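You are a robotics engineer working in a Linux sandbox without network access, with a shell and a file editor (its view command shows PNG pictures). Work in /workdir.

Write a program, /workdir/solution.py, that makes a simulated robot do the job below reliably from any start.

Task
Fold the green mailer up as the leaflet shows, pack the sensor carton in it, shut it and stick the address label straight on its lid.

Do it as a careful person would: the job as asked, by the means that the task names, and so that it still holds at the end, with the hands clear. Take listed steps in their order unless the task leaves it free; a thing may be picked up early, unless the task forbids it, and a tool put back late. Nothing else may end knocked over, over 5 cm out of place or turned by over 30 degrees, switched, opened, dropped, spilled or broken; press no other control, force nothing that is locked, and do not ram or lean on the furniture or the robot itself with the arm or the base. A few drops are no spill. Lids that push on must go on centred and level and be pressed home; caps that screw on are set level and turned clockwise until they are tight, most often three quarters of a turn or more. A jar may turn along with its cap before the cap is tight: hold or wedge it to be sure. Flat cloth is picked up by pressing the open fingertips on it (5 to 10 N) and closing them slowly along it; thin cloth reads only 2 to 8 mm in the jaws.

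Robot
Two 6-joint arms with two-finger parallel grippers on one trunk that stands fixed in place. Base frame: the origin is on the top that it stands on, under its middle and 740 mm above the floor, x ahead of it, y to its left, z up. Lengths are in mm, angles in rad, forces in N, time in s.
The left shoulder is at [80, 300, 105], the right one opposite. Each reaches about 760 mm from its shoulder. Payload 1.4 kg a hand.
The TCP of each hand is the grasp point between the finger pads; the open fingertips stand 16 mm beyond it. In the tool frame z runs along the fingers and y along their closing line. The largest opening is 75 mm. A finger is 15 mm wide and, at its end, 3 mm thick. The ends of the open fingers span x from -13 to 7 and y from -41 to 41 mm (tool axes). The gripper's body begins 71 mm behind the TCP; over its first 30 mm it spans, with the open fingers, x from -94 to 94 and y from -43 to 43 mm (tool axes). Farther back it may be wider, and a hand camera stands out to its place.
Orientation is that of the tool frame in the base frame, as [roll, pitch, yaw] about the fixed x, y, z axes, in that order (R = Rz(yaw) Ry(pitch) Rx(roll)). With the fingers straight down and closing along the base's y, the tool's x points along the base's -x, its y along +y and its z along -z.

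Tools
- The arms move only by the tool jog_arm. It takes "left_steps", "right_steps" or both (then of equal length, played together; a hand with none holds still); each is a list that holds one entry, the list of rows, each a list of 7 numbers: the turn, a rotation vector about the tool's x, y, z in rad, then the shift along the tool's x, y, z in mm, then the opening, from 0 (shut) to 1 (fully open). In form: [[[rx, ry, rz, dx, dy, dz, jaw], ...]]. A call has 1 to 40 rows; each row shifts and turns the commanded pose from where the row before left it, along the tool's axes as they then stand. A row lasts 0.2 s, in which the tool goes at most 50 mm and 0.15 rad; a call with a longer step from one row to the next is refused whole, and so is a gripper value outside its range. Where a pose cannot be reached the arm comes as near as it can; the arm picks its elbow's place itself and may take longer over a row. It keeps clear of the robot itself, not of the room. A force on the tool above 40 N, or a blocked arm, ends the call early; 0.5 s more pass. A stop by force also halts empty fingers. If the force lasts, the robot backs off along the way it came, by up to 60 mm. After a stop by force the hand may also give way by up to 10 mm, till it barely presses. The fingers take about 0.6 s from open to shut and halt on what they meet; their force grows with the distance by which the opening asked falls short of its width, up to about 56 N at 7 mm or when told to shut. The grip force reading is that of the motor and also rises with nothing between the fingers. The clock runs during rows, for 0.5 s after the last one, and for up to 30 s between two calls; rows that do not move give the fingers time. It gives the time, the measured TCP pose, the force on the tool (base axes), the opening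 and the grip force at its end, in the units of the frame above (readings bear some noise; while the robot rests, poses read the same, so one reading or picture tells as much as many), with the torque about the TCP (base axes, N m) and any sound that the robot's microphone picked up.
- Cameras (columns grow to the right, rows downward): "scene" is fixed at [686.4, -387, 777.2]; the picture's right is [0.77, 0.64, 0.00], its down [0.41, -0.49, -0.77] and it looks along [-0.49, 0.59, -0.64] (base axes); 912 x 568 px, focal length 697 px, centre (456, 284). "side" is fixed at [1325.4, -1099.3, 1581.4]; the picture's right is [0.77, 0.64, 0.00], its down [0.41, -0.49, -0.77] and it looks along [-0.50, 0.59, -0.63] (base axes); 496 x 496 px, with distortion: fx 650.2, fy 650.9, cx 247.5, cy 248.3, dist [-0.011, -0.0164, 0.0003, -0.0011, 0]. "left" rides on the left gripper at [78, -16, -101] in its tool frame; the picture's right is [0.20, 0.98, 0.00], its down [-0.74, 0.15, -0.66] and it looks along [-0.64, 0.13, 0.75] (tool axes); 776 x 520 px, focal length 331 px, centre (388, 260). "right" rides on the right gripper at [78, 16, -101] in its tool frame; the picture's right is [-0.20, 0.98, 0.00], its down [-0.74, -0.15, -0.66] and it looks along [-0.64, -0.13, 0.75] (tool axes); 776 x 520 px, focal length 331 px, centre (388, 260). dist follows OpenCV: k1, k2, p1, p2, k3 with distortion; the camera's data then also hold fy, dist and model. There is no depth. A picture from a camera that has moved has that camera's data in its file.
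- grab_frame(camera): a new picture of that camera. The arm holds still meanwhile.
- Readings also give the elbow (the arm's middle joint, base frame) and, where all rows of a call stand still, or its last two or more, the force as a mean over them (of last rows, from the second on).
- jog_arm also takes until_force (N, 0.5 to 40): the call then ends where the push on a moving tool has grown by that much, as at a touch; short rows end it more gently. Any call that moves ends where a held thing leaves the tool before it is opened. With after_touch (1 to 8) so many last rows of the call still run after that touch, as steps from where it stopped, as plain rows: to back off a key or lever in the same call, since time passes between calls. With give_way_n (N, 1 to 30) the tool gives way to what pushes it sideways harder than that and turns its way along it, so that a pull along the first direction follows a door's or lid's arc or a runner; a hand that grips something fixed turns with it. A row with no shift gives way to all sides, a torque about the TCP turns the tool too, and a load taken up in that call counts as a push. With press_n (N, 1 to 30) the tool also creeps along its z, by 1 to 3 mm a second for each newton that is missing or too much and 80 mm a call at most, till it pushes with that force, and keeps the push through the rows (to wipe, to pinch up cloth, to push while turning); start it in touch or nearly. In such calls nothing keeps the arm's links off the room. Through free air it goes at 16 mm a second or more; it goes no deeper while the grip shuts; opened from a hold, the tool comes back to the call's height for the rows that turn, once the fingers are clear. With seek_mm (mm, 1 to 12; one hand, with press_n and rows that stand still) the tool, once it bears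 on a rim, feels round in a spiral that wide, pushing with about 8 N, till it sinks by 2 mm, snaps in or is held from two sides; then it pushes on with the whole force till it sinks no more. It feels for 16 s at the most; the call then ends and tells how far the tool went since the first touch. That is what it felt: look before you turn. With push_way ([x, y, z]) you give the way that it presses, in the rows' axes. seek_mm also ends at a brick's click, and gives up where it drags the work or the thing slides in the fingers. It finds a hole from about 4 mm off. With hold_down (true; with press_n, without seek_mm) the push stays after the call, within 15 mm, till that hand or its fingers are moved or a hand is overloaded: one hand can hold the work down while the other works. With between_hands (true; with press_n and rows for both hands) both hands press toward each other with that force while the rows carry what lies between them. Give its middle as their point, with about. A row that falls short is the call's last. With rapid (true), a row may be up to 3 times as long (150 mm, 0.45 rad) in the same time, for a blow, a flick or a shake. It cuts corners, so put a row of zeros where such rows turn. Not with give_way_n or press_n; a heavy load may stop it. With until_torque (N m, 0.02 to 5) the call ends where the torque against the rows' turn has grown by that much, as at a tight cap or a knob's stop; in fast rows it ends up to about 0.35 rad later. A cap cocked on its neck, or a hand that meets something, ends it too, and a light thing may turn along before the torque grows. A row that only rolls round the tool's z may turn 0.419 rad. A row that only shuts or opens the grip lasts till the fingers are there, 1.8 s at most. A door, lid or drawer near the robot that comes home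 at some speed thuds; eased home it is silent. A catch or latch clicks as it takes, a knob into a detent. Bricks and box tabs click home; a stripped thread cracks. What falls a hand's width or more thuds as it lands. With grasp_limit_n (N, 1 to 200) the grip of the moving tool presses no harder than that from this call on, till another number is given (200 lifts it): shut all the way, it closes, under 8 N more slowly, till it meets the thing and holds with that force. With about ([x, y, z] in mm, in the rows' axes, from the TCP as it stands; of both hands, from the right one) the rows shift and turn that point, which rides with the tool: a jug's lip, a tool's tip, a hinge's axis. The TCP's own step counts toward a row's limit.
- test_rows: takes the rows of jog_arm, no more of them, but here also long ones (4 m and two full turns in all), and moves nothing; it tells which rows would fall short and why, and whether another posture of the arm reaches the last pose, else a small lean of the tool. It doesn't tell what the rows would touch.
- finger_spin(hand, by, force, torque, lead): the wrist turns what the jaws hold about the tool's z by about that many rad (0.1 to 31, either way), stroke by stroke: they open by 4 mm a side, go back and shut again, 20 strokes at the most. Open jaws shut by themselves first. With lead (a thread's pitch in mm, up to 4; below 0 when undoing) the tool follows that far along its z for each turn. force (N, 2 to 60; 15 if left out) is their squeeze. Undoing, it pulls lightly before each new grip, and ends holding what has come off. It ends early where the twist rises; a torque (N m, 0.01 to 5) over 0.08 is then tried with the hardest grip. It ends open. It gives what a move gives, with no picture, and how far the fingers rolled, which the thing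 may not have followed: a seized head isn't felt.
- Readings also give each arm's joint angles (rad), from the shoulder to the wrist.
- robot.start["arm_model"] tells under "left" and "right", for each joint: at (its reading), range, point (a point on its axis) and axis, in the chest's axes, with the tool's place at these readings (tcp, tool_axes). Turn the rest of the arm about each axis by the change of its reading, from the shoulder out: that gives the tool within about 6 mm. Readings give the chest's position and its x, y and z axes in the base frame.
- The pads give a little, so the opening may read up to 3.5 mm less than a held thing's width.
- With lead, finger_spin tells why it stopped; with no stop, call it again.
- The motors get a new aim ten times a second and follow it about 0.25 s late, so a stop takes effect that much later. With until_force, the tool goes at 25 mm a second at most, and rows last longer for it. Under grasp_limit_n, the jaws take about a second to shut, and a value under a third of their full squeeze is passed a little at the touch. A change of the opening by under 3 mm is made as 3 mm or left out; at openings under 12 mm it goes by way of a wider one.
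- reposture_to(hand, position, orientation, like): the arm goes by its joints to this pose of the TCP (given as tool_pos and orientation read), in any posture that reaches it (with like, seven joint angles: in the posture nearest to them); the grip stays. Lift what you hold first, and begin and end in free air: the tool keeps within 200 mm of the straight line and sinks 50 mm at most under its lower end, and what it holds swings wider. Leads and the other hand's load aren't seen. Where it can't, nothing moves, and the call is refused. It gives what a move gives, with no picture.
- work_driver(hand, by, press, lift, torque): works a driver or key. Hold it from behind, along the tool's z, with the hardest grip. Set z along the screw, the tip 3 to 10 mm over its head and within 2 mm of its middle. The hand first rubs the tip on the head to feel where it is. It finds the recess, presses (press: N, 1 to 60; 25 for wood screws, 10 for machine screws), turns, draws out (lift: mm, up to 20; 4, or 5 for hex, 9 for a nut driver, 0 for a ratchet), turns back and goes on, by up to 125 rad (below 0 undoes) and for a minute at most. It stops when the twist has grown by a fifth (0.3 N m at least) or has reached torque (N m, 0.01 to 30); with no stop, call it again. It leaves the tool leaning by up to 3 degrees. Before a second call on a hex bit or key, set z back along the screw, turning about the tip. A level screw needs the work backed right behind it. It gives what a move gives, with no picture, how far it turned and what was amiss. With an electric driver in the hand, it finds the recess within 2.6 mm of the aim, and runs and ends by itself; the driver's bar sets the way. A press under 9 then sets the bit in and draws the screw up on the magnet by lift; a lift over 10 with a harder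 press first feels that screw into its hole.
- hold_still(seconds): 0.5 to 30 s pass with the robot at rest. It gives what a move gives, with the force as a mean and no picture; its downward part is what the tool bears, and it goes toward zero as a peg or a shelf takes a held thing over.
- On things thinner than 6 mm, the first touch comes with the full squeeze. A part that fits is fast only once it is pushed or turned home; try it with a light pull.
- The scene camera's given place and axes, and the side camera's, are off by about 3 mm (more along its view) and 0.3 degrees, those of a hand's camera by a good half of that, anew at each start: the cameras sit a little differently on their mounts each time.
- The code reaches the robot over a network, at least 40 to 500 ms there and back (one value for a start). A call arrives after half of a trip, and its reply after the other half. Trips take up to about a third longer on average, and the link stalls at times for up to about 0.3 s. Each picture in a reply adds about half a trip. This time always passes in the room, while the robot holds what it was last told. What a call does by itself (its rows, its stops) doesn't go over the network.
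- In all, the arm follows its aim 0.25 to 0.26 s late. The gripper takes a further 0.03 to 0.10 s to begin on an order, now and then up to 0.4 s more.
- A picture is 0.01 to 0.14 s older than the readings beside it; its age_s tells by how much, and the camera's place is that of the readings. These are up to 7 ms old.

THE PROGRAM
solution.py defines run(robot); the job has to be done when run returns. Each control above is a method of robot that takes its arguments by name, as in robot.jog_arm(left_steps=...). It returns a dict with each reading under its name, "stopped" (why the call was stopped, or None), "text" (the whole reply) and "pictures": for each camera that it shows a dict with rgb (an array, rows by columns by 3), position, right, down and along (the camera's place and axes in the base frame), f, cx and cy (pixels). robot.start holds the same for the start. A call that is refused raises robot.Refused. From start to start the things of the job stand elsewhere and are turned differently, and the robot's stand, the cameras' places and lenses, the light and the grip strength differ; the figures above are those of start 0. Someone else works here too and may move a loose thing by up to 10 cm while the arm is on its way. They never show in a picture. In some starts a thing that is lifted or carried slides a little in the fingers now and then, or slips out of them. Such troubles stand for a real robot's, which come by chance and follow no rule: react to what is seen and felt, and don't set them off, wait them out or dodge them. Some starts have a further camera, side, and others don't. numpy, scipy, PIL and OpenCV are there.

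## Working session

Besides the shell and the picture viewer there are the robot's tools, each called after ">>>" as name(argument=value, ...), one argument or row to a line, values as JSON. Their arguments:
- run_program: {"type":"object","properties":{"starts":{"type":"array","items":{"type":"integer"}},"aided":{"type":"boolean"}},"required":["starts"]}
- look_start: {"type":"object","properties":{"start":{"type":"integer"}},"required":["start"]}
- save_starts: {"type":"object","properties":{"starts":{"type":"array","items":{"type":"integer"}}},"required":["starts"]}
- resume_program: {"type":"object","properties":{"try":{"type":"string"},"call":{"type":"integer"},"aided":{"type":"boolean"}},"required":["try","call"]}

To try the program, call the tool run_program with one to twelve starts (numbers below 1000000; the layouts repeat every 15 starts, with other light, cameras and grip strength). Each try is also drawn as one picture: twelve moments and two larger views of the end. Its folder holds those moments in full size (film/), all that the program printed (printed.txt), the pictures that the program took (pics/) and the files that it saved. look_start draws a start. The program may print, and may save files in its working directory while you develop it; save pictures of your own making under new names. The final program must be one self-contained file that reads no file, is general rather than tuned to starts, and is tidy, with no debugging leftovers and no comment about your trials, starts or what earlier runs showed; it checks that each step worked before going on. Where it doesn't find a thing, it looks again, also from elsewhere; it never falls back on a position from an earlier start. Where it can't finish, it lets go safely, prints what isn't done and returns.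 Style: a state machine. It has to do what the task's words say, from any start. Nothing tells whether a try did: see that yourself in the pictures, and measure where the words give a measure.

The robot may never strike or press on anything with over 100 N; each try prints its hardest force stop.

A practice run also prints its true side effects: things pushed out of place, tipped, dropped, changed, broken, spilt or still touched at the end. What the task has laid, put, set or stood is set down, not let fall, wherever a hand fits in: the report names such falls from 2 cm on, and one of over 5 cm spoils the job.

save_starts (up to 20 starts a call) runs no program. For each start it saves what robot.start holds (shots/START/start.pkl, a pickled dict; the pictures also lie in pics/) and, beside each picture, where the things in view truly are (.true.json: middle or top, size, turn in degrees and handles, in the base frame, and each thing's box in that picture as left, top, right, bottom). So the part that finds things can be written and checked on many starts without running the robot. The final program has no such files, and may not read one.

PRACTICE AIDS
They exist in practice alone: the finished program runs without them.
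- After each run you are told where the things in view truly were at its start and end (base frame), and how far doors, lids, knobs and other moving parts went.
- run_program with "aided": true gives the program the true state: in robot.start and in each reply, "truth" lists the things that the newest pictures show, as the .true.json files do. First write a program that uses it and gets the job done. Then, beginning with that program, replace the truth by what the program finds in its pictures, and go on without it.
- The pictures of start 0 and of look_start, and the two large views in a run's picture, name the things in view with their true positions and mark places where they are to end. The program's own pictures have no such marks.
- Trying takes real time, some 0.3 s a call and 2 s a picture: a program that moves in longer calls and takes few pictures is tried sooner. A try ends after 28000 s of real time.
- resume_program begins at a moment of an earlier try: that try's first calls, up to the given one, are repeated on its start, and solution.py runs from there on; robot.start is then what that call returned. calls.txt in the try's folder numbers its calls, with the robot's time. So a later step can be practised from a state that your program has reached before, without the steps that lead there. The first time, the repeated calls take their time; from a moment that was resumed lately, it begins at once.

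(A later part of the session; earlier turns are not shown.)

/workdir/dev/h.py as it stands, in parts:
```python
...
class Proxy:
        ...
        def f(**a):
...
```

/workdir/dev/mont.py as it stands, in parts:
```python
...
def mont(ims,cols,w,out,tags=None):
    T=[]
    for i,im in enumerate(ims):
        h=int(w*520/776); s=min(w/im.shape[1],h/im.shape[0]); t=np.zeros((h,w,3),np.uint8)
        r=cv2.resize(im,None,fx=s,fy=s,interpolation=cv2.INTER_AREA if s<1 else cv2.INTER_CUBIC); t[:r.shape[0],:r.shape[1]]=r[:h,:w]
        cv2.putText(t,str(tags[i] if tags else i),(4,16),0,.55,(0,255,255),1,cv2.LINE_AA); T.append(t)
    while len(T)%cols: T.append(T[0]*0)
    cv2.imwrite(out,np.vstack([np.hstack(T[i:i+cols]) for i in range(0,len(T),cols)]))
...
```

View /workdir/v/m.png

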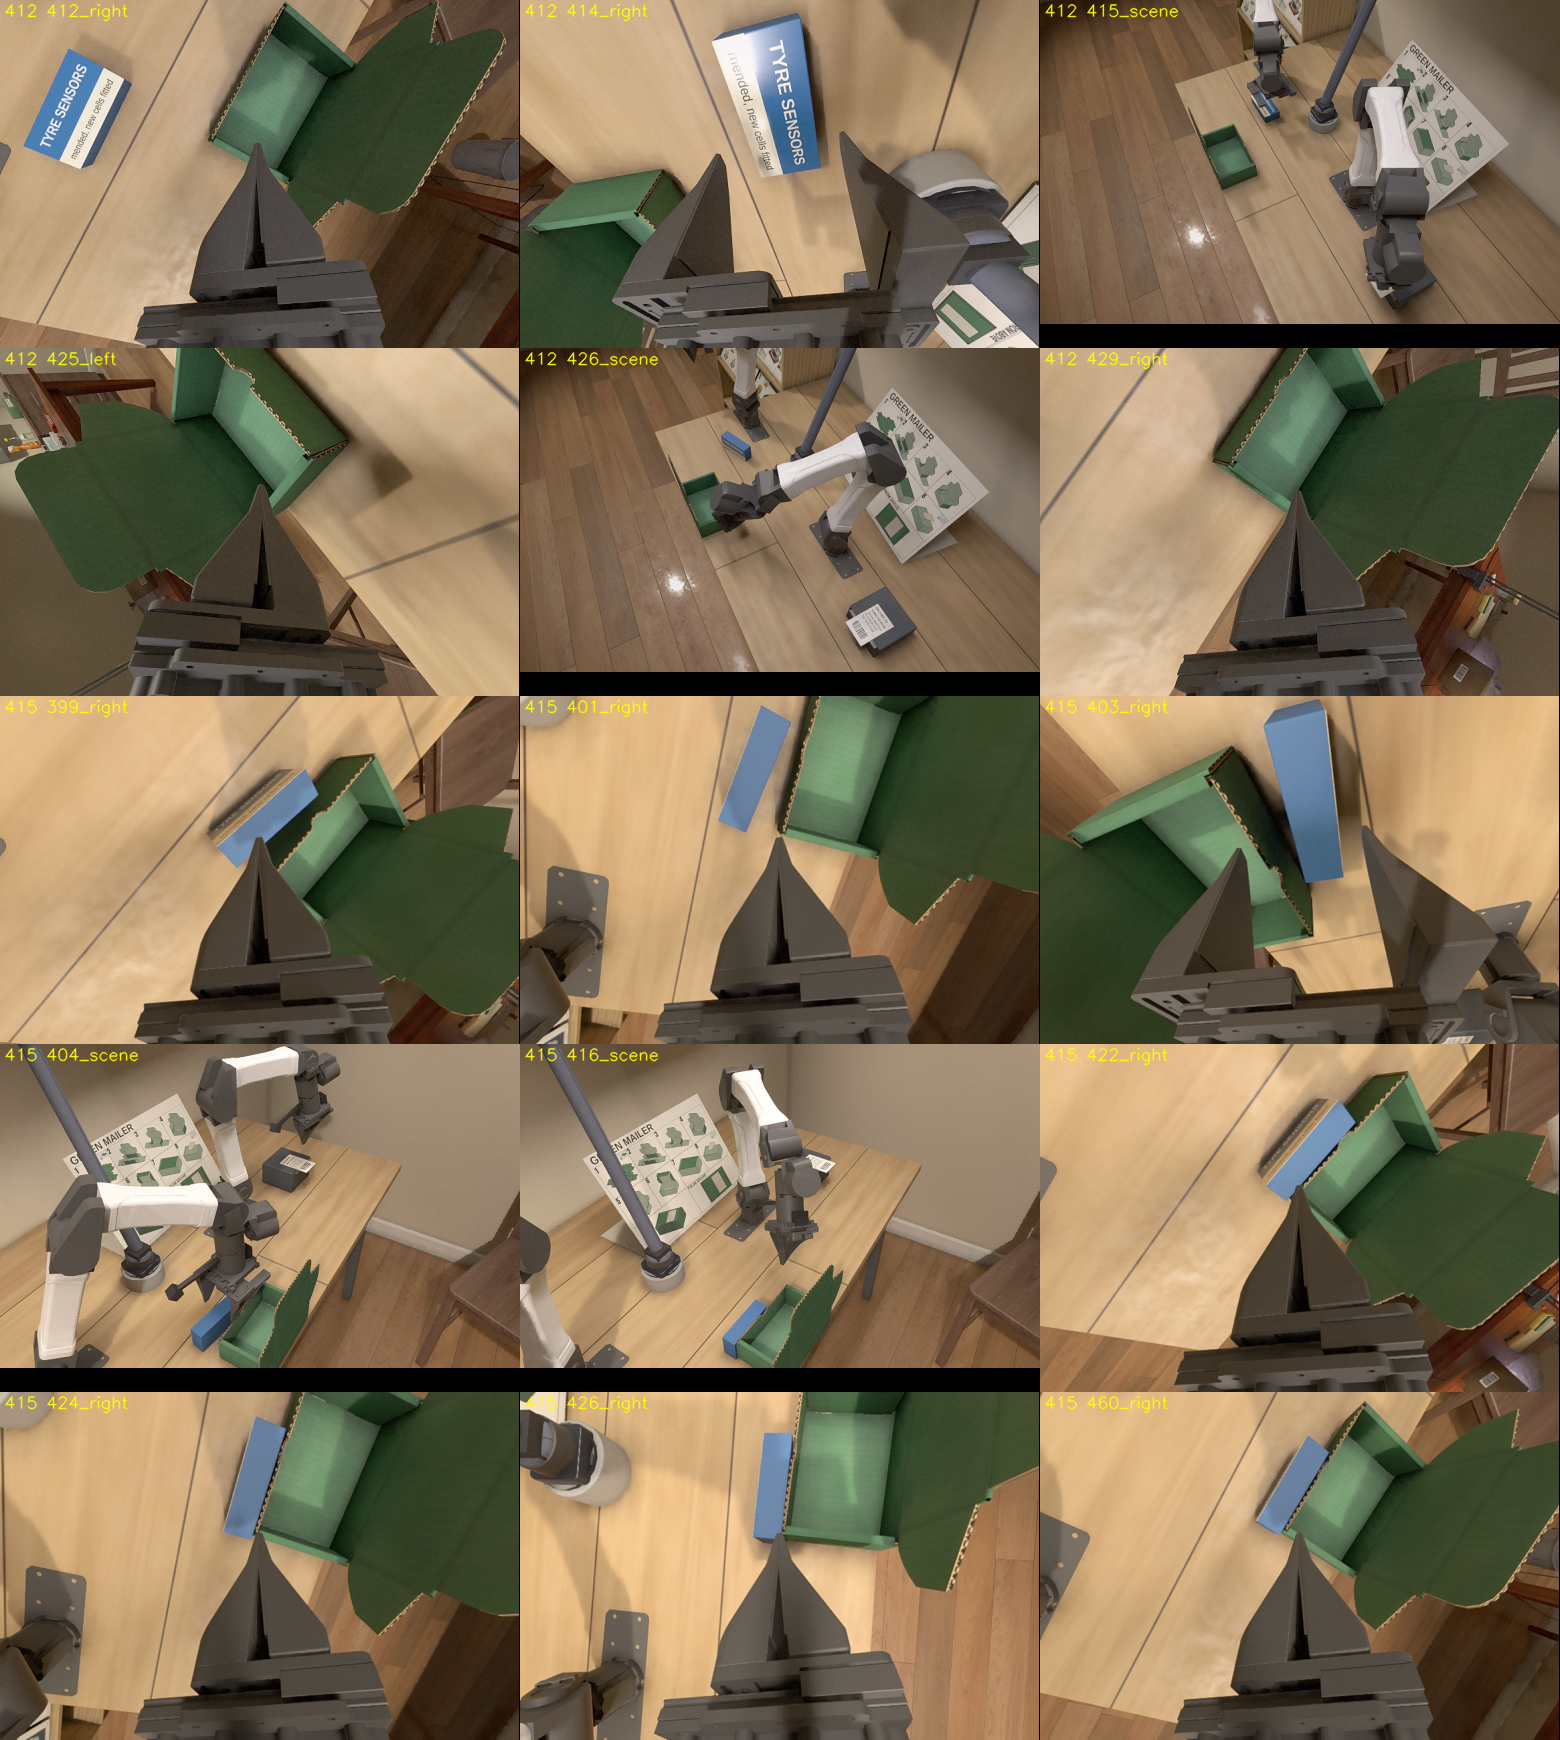

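```bash
cd /workdir/dev; cat dj.py | cut -c1-230; cat ../runs/076*/solution.py | head -5; ls ../runs/076*; ls -t | head -12; python3 - <<'P'
import sys,glob,cv2,numpy as np,mont
F=[]
for k,ns in ((413,(412,413,431)),(413,(433,453,455)),(418,(377,393,396)),(418,(410,418,425))):
    F+=[glob.glob(f'/workdir/runs/079_start{k}/pics/{n:03d}_*.png')[0] for n in ns]
mont.mont([np.clip(255*(cv2.imread(f)/255.)**(1/1.4),0,255).astype(np.uint8) for f in F],3,420,'/workdir/v/m.png',[f.split('/')[-3][-3:]+' '+f.split('/')[-1][:-4] for f in F])
P
for k in 415 418; do echo == $k; awk '$1>=345 && $1<=382' ../runs/079_start$k/calls.txt | awk 'NR>1{printf "%s:%s%.1f ", $1, substr($4,1,1), $2-p} {p=$2}'; echo; done
```

```text
from h import *
import d_fold,e_pack,f_label,g_job,traceback,copy,builtins
from g_job import *
class Prox(Proxy):
    def __getattr__(s,n):
        f=Proxy.__getattr__(s,n)
        def g(**a):
            r=f(**a)
            if n=='grab_frame': s.log[-1]['pic']={k:v for k,v in s.log[-1]['pic'].items() if k!='rgb'}
            return r
        return g
def rel(p,name):
    t=p.truth.get(name)
    if not t: return ''
    b=p.base(); return f"{name.split()[1]} {apply(inv(level(b)),t['centre'])} yaw {(t['yaw']-b[2]+180)%360-180:.0f} tilt {t['tilt']} z {t.get('foot_top_z')}"
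class Dev:
    resume=None; stop=None
    def trace(s,tag,h=None,d=None):
        if d is not None: tag+=' '+''.join(str(d).replace('np.float64','').replace('array','').replace('np.','').replace('.,',',').split())[:70]
        if h: T=inv(s.tracker.base())@s.pose(h); print(f"  {tag} {h[0]} {apply(T,TIP)} F{vec(*s.readings[h+'_contact_force']).round()} gap {s.gap(h):.1f}/{s.readings[h+'_gripper_force']:.0f}",end=' ')
        else: print(' ',tag,end=' ')
        if s.robot.dry or not s.robot.truth: print()
        elif tag in('rolled','shut','light','down') and s.holding and h!=next(iter(s.holding)) and 'front' not in s.tracker.fixed:
            A=s.robot.angles(); k=1 if h==RIGHT else -1
            print(*[f'{n}={A[m]:.1f}' for n,m in (('o',('outer',k)),('t',('top',k)),('i',('inner',k)),('BA','back'))],'c%d'%s.robot.calls)
        else: s.robot.ang()
    def trace_state(s,state):
        p=s.robot; name=state.__name__
        if s.resume: return
        print(f"== {name} call {p.calls} t {s.readings['t']:.0f} cpu {time.process_time():.0f}",*([rel(p,'sensor carton')] if name in('pack_carton','fold_flaps','clear_hands') and p.truth else []),*([rel(p,'address label')] if nam
        if not p.dry:
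            d={k:v for k,v in s.__dict__.items() if k not in('robot','readings','arms','views','cks','stop','resume','troubles')}
            s.cks[p.calls]=pickle.dumps(dict(d=d,state=name,model=p.start['arm_model'],truth=p.truth,r={k:v for k,v in s.readings.items() if k!='pictures'}))
        if name==s.stop: raise Stop()
    def survey(s):
        """find the table's edge, the mailer, the carton and the label"""
        if s.resume: name,s.resume=s.resume,None; return getattr(s,name)
        r=super().survey(); T=s.robot.truth
        if T and not s.robot.dry: print('  edge',s.table_edge,'carton err',s.carton[:2]-T['sensor carton']['centre'][:2],'label err',s.label[:2,3]-T['address label']['centre'][:2] if 'address label' in T else '?')
        return r
    def seek(s,what,finder,views):
        k=len(s.robot.log); place,v=super().seek(what,finder,views); t=s.robot.truth.get({'the mailer':'','the carton':'sensor carton','the label':'address label'}[what])
        print('  found',what,v.camera,'pics',k,len(s.robot.log),place,'true',t and (t['centre'],t['yaw'])); return place,v
    def look(s,*hands,**kw):
        p=s.robot; k=len(p.log); before=pickle.dumps((s.tracker.x,s.tracker.P,s.tracker.fixed,{**s.things},{**s.riders},kw)); t0=time.process_time()
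        try: super().look(*hands,**kw)
        finally:
            p.log[k]['before']=before; p.log[k]['n']=len(hands)+1; m=s.tracker.matched; out=''
            if p.truth:
                e={n:s.tracker.angle(n)-a for n,a in p.angles().items() if not(n in s.tracker.fixed and n[0] in('top','inner'))}; d=s.tracker['base']-p.base(); d[2]=(d[2]+180)%360-180
                out=' '.join([f'err {d}',*[f'{ab(n)}{x:+.0f}' for n,x in e.items() if abs(x)>2.5],*[f'[{ab(n)}={s.tracker.angle(n):.0f}]' for n in CREASES if n not in e and n not in s.tracker.fixed and abs(s.tracker.angle(n))>2.5]
            else: out=f"{s.tracker['base']} "+' '.join(f'{ab(n)}={s.tracker.angle(n):.0f}' for n in CREASES if n not in s.tracker.fixed and abs(s.tracker.angle(n))>2.5)
            print('   look',k,''.join(c[0] for c in hands),f'{m[:,1].sum()}/{len(m)} {time.process_time()-t0:.0f}s',out,flush=True)
    def choose(s,what,steps_of,options):
        try: return super().choose(what,steps_of,options)
        except Failed:
            import prim; prim.explain(s,steps_of,options); raise
class Stop(Exception): pass
class J(Dev,Job): pass
def checkpoints(run): return {k:pickle.loads(v) for k,v in pickle.load(open(glob.glob(f'/workdir/runs/{run}*/cks.pkl')[0],'rb')).items()}
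def restore(robot,run,call,cls):
    k=checkpoints(run)[call]
    if getattr(robot,'dry',0) is True: robot.load(k['r'],k['model'],k['d']['aim'])
    p=Prox(robot,k['model'],call); p.truth={**k['truth'],**({} if p.dry else p.truth)}; p.start={**k['r'],**p.start}; p.r=p.start
    c=cls(p); c.__dict__.update(k['d']); c.tracker.arms=c.arms; c.resume=k['state']; return c
def main(robot,resume=None,stop=None,cls=J,go=None):
    c=restore(robot,*resume,cls) if resume else cls(Prox(robot)); c.cks={}; c.stop=stop; out=sys.stdout
    if not c.robot.dry: sys.stdout=open('trace.txt','w',buffering=1)
    try: go(c) if go else c.work()
    except Stop: pass
    except Exception: traceback.print_exc(file=sys.stdout)
    finally:
        sys.stdout=out; c.robot.save()
        if not c.robot.dry: pickle.dump(c.cks,open('cks.pkl','wb')); print(*[l for l in open('trace.txt') if l.startswith(('Done','Not done','Trying','Traceback'))][-4:])
def auto(robot,*runs,**kw):
    """fresh run, or resume from the checkpoint of one of these runs that matches robot.start"""
    st=robot.start
    if st['t']<1: return main(robot,**kw)
    def d(k): return abs(k['r']['t']-st['t'])/200+sum(np.abs(np.array(k['r'][h+'_joint angles'])-st[h+'_joint angles']).sum() for h in HANDS)
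    e,run,call=min((d(k),run,call) for run in runs for call,k in checkpoints(run).items())
    print('resumes',run,call,round(e,3)); main(robot,resume=(run,call),**kw)
import sys; sys.path.insert(0,'/workdir/dev')
import exp
def run(robot): exp.run(robot)
calls.txt
cks.pkl
film
film.png
log.pkl
pics
printed.txt
solution.py
times.txt
trace.txt
__pycache__
exp.py
t91.py
pm.py
stub.py
t90.py
lk.py
dj.py
build.py
h.py
dd.py
t72.py
== 415
346:j5.1 347:j3.4 348:j2.5 349:g0.5 350:g0.6 351:j6.4 352:g0.4 353:g0.6 354:j2.2 355:j1.2 356:j2.0 357:j1.8 358:j4.2 359:j6.9 360:j3.1 361:j9.4 362:r1.2 363:j6.7 364:g0.4 365:g0.7 366:j6.3 367:j5.1 368:r1.1 369:g0.4 370:g0.7 371:j3.6 372:g0.4 373:j3.1 374:g0.5 375:j7.9 376:g0.5 377:g0.6 378:j2.0 379:j1.1 380:j1.1 381:j1.9 382:j4.6 
== 418
346:j11.0 347:j4.2 348:g0.2 349:j7.8 350:g0.1 351:g0.3 352:j2.5 353:j0.9 354:j1.6 355:j3.9 356:j4.5 357:j1.9 358:j9.4 359:r0.9 360:j5.3 361:g0.2 362:g0.3 363:j5.8 364:j4.8 365:g0.1 366:g0.3 367:j6.1 368:j13.0 369:g0.2 370:g0.2 371:j2.4 372:j1.0 373:j1.7 374:j1.6 375:j1.8 376:j7.1 377:j2.6 378:j11.3 379:j1.3 380:r0.9 381:j5.4 382:g0.2 
```

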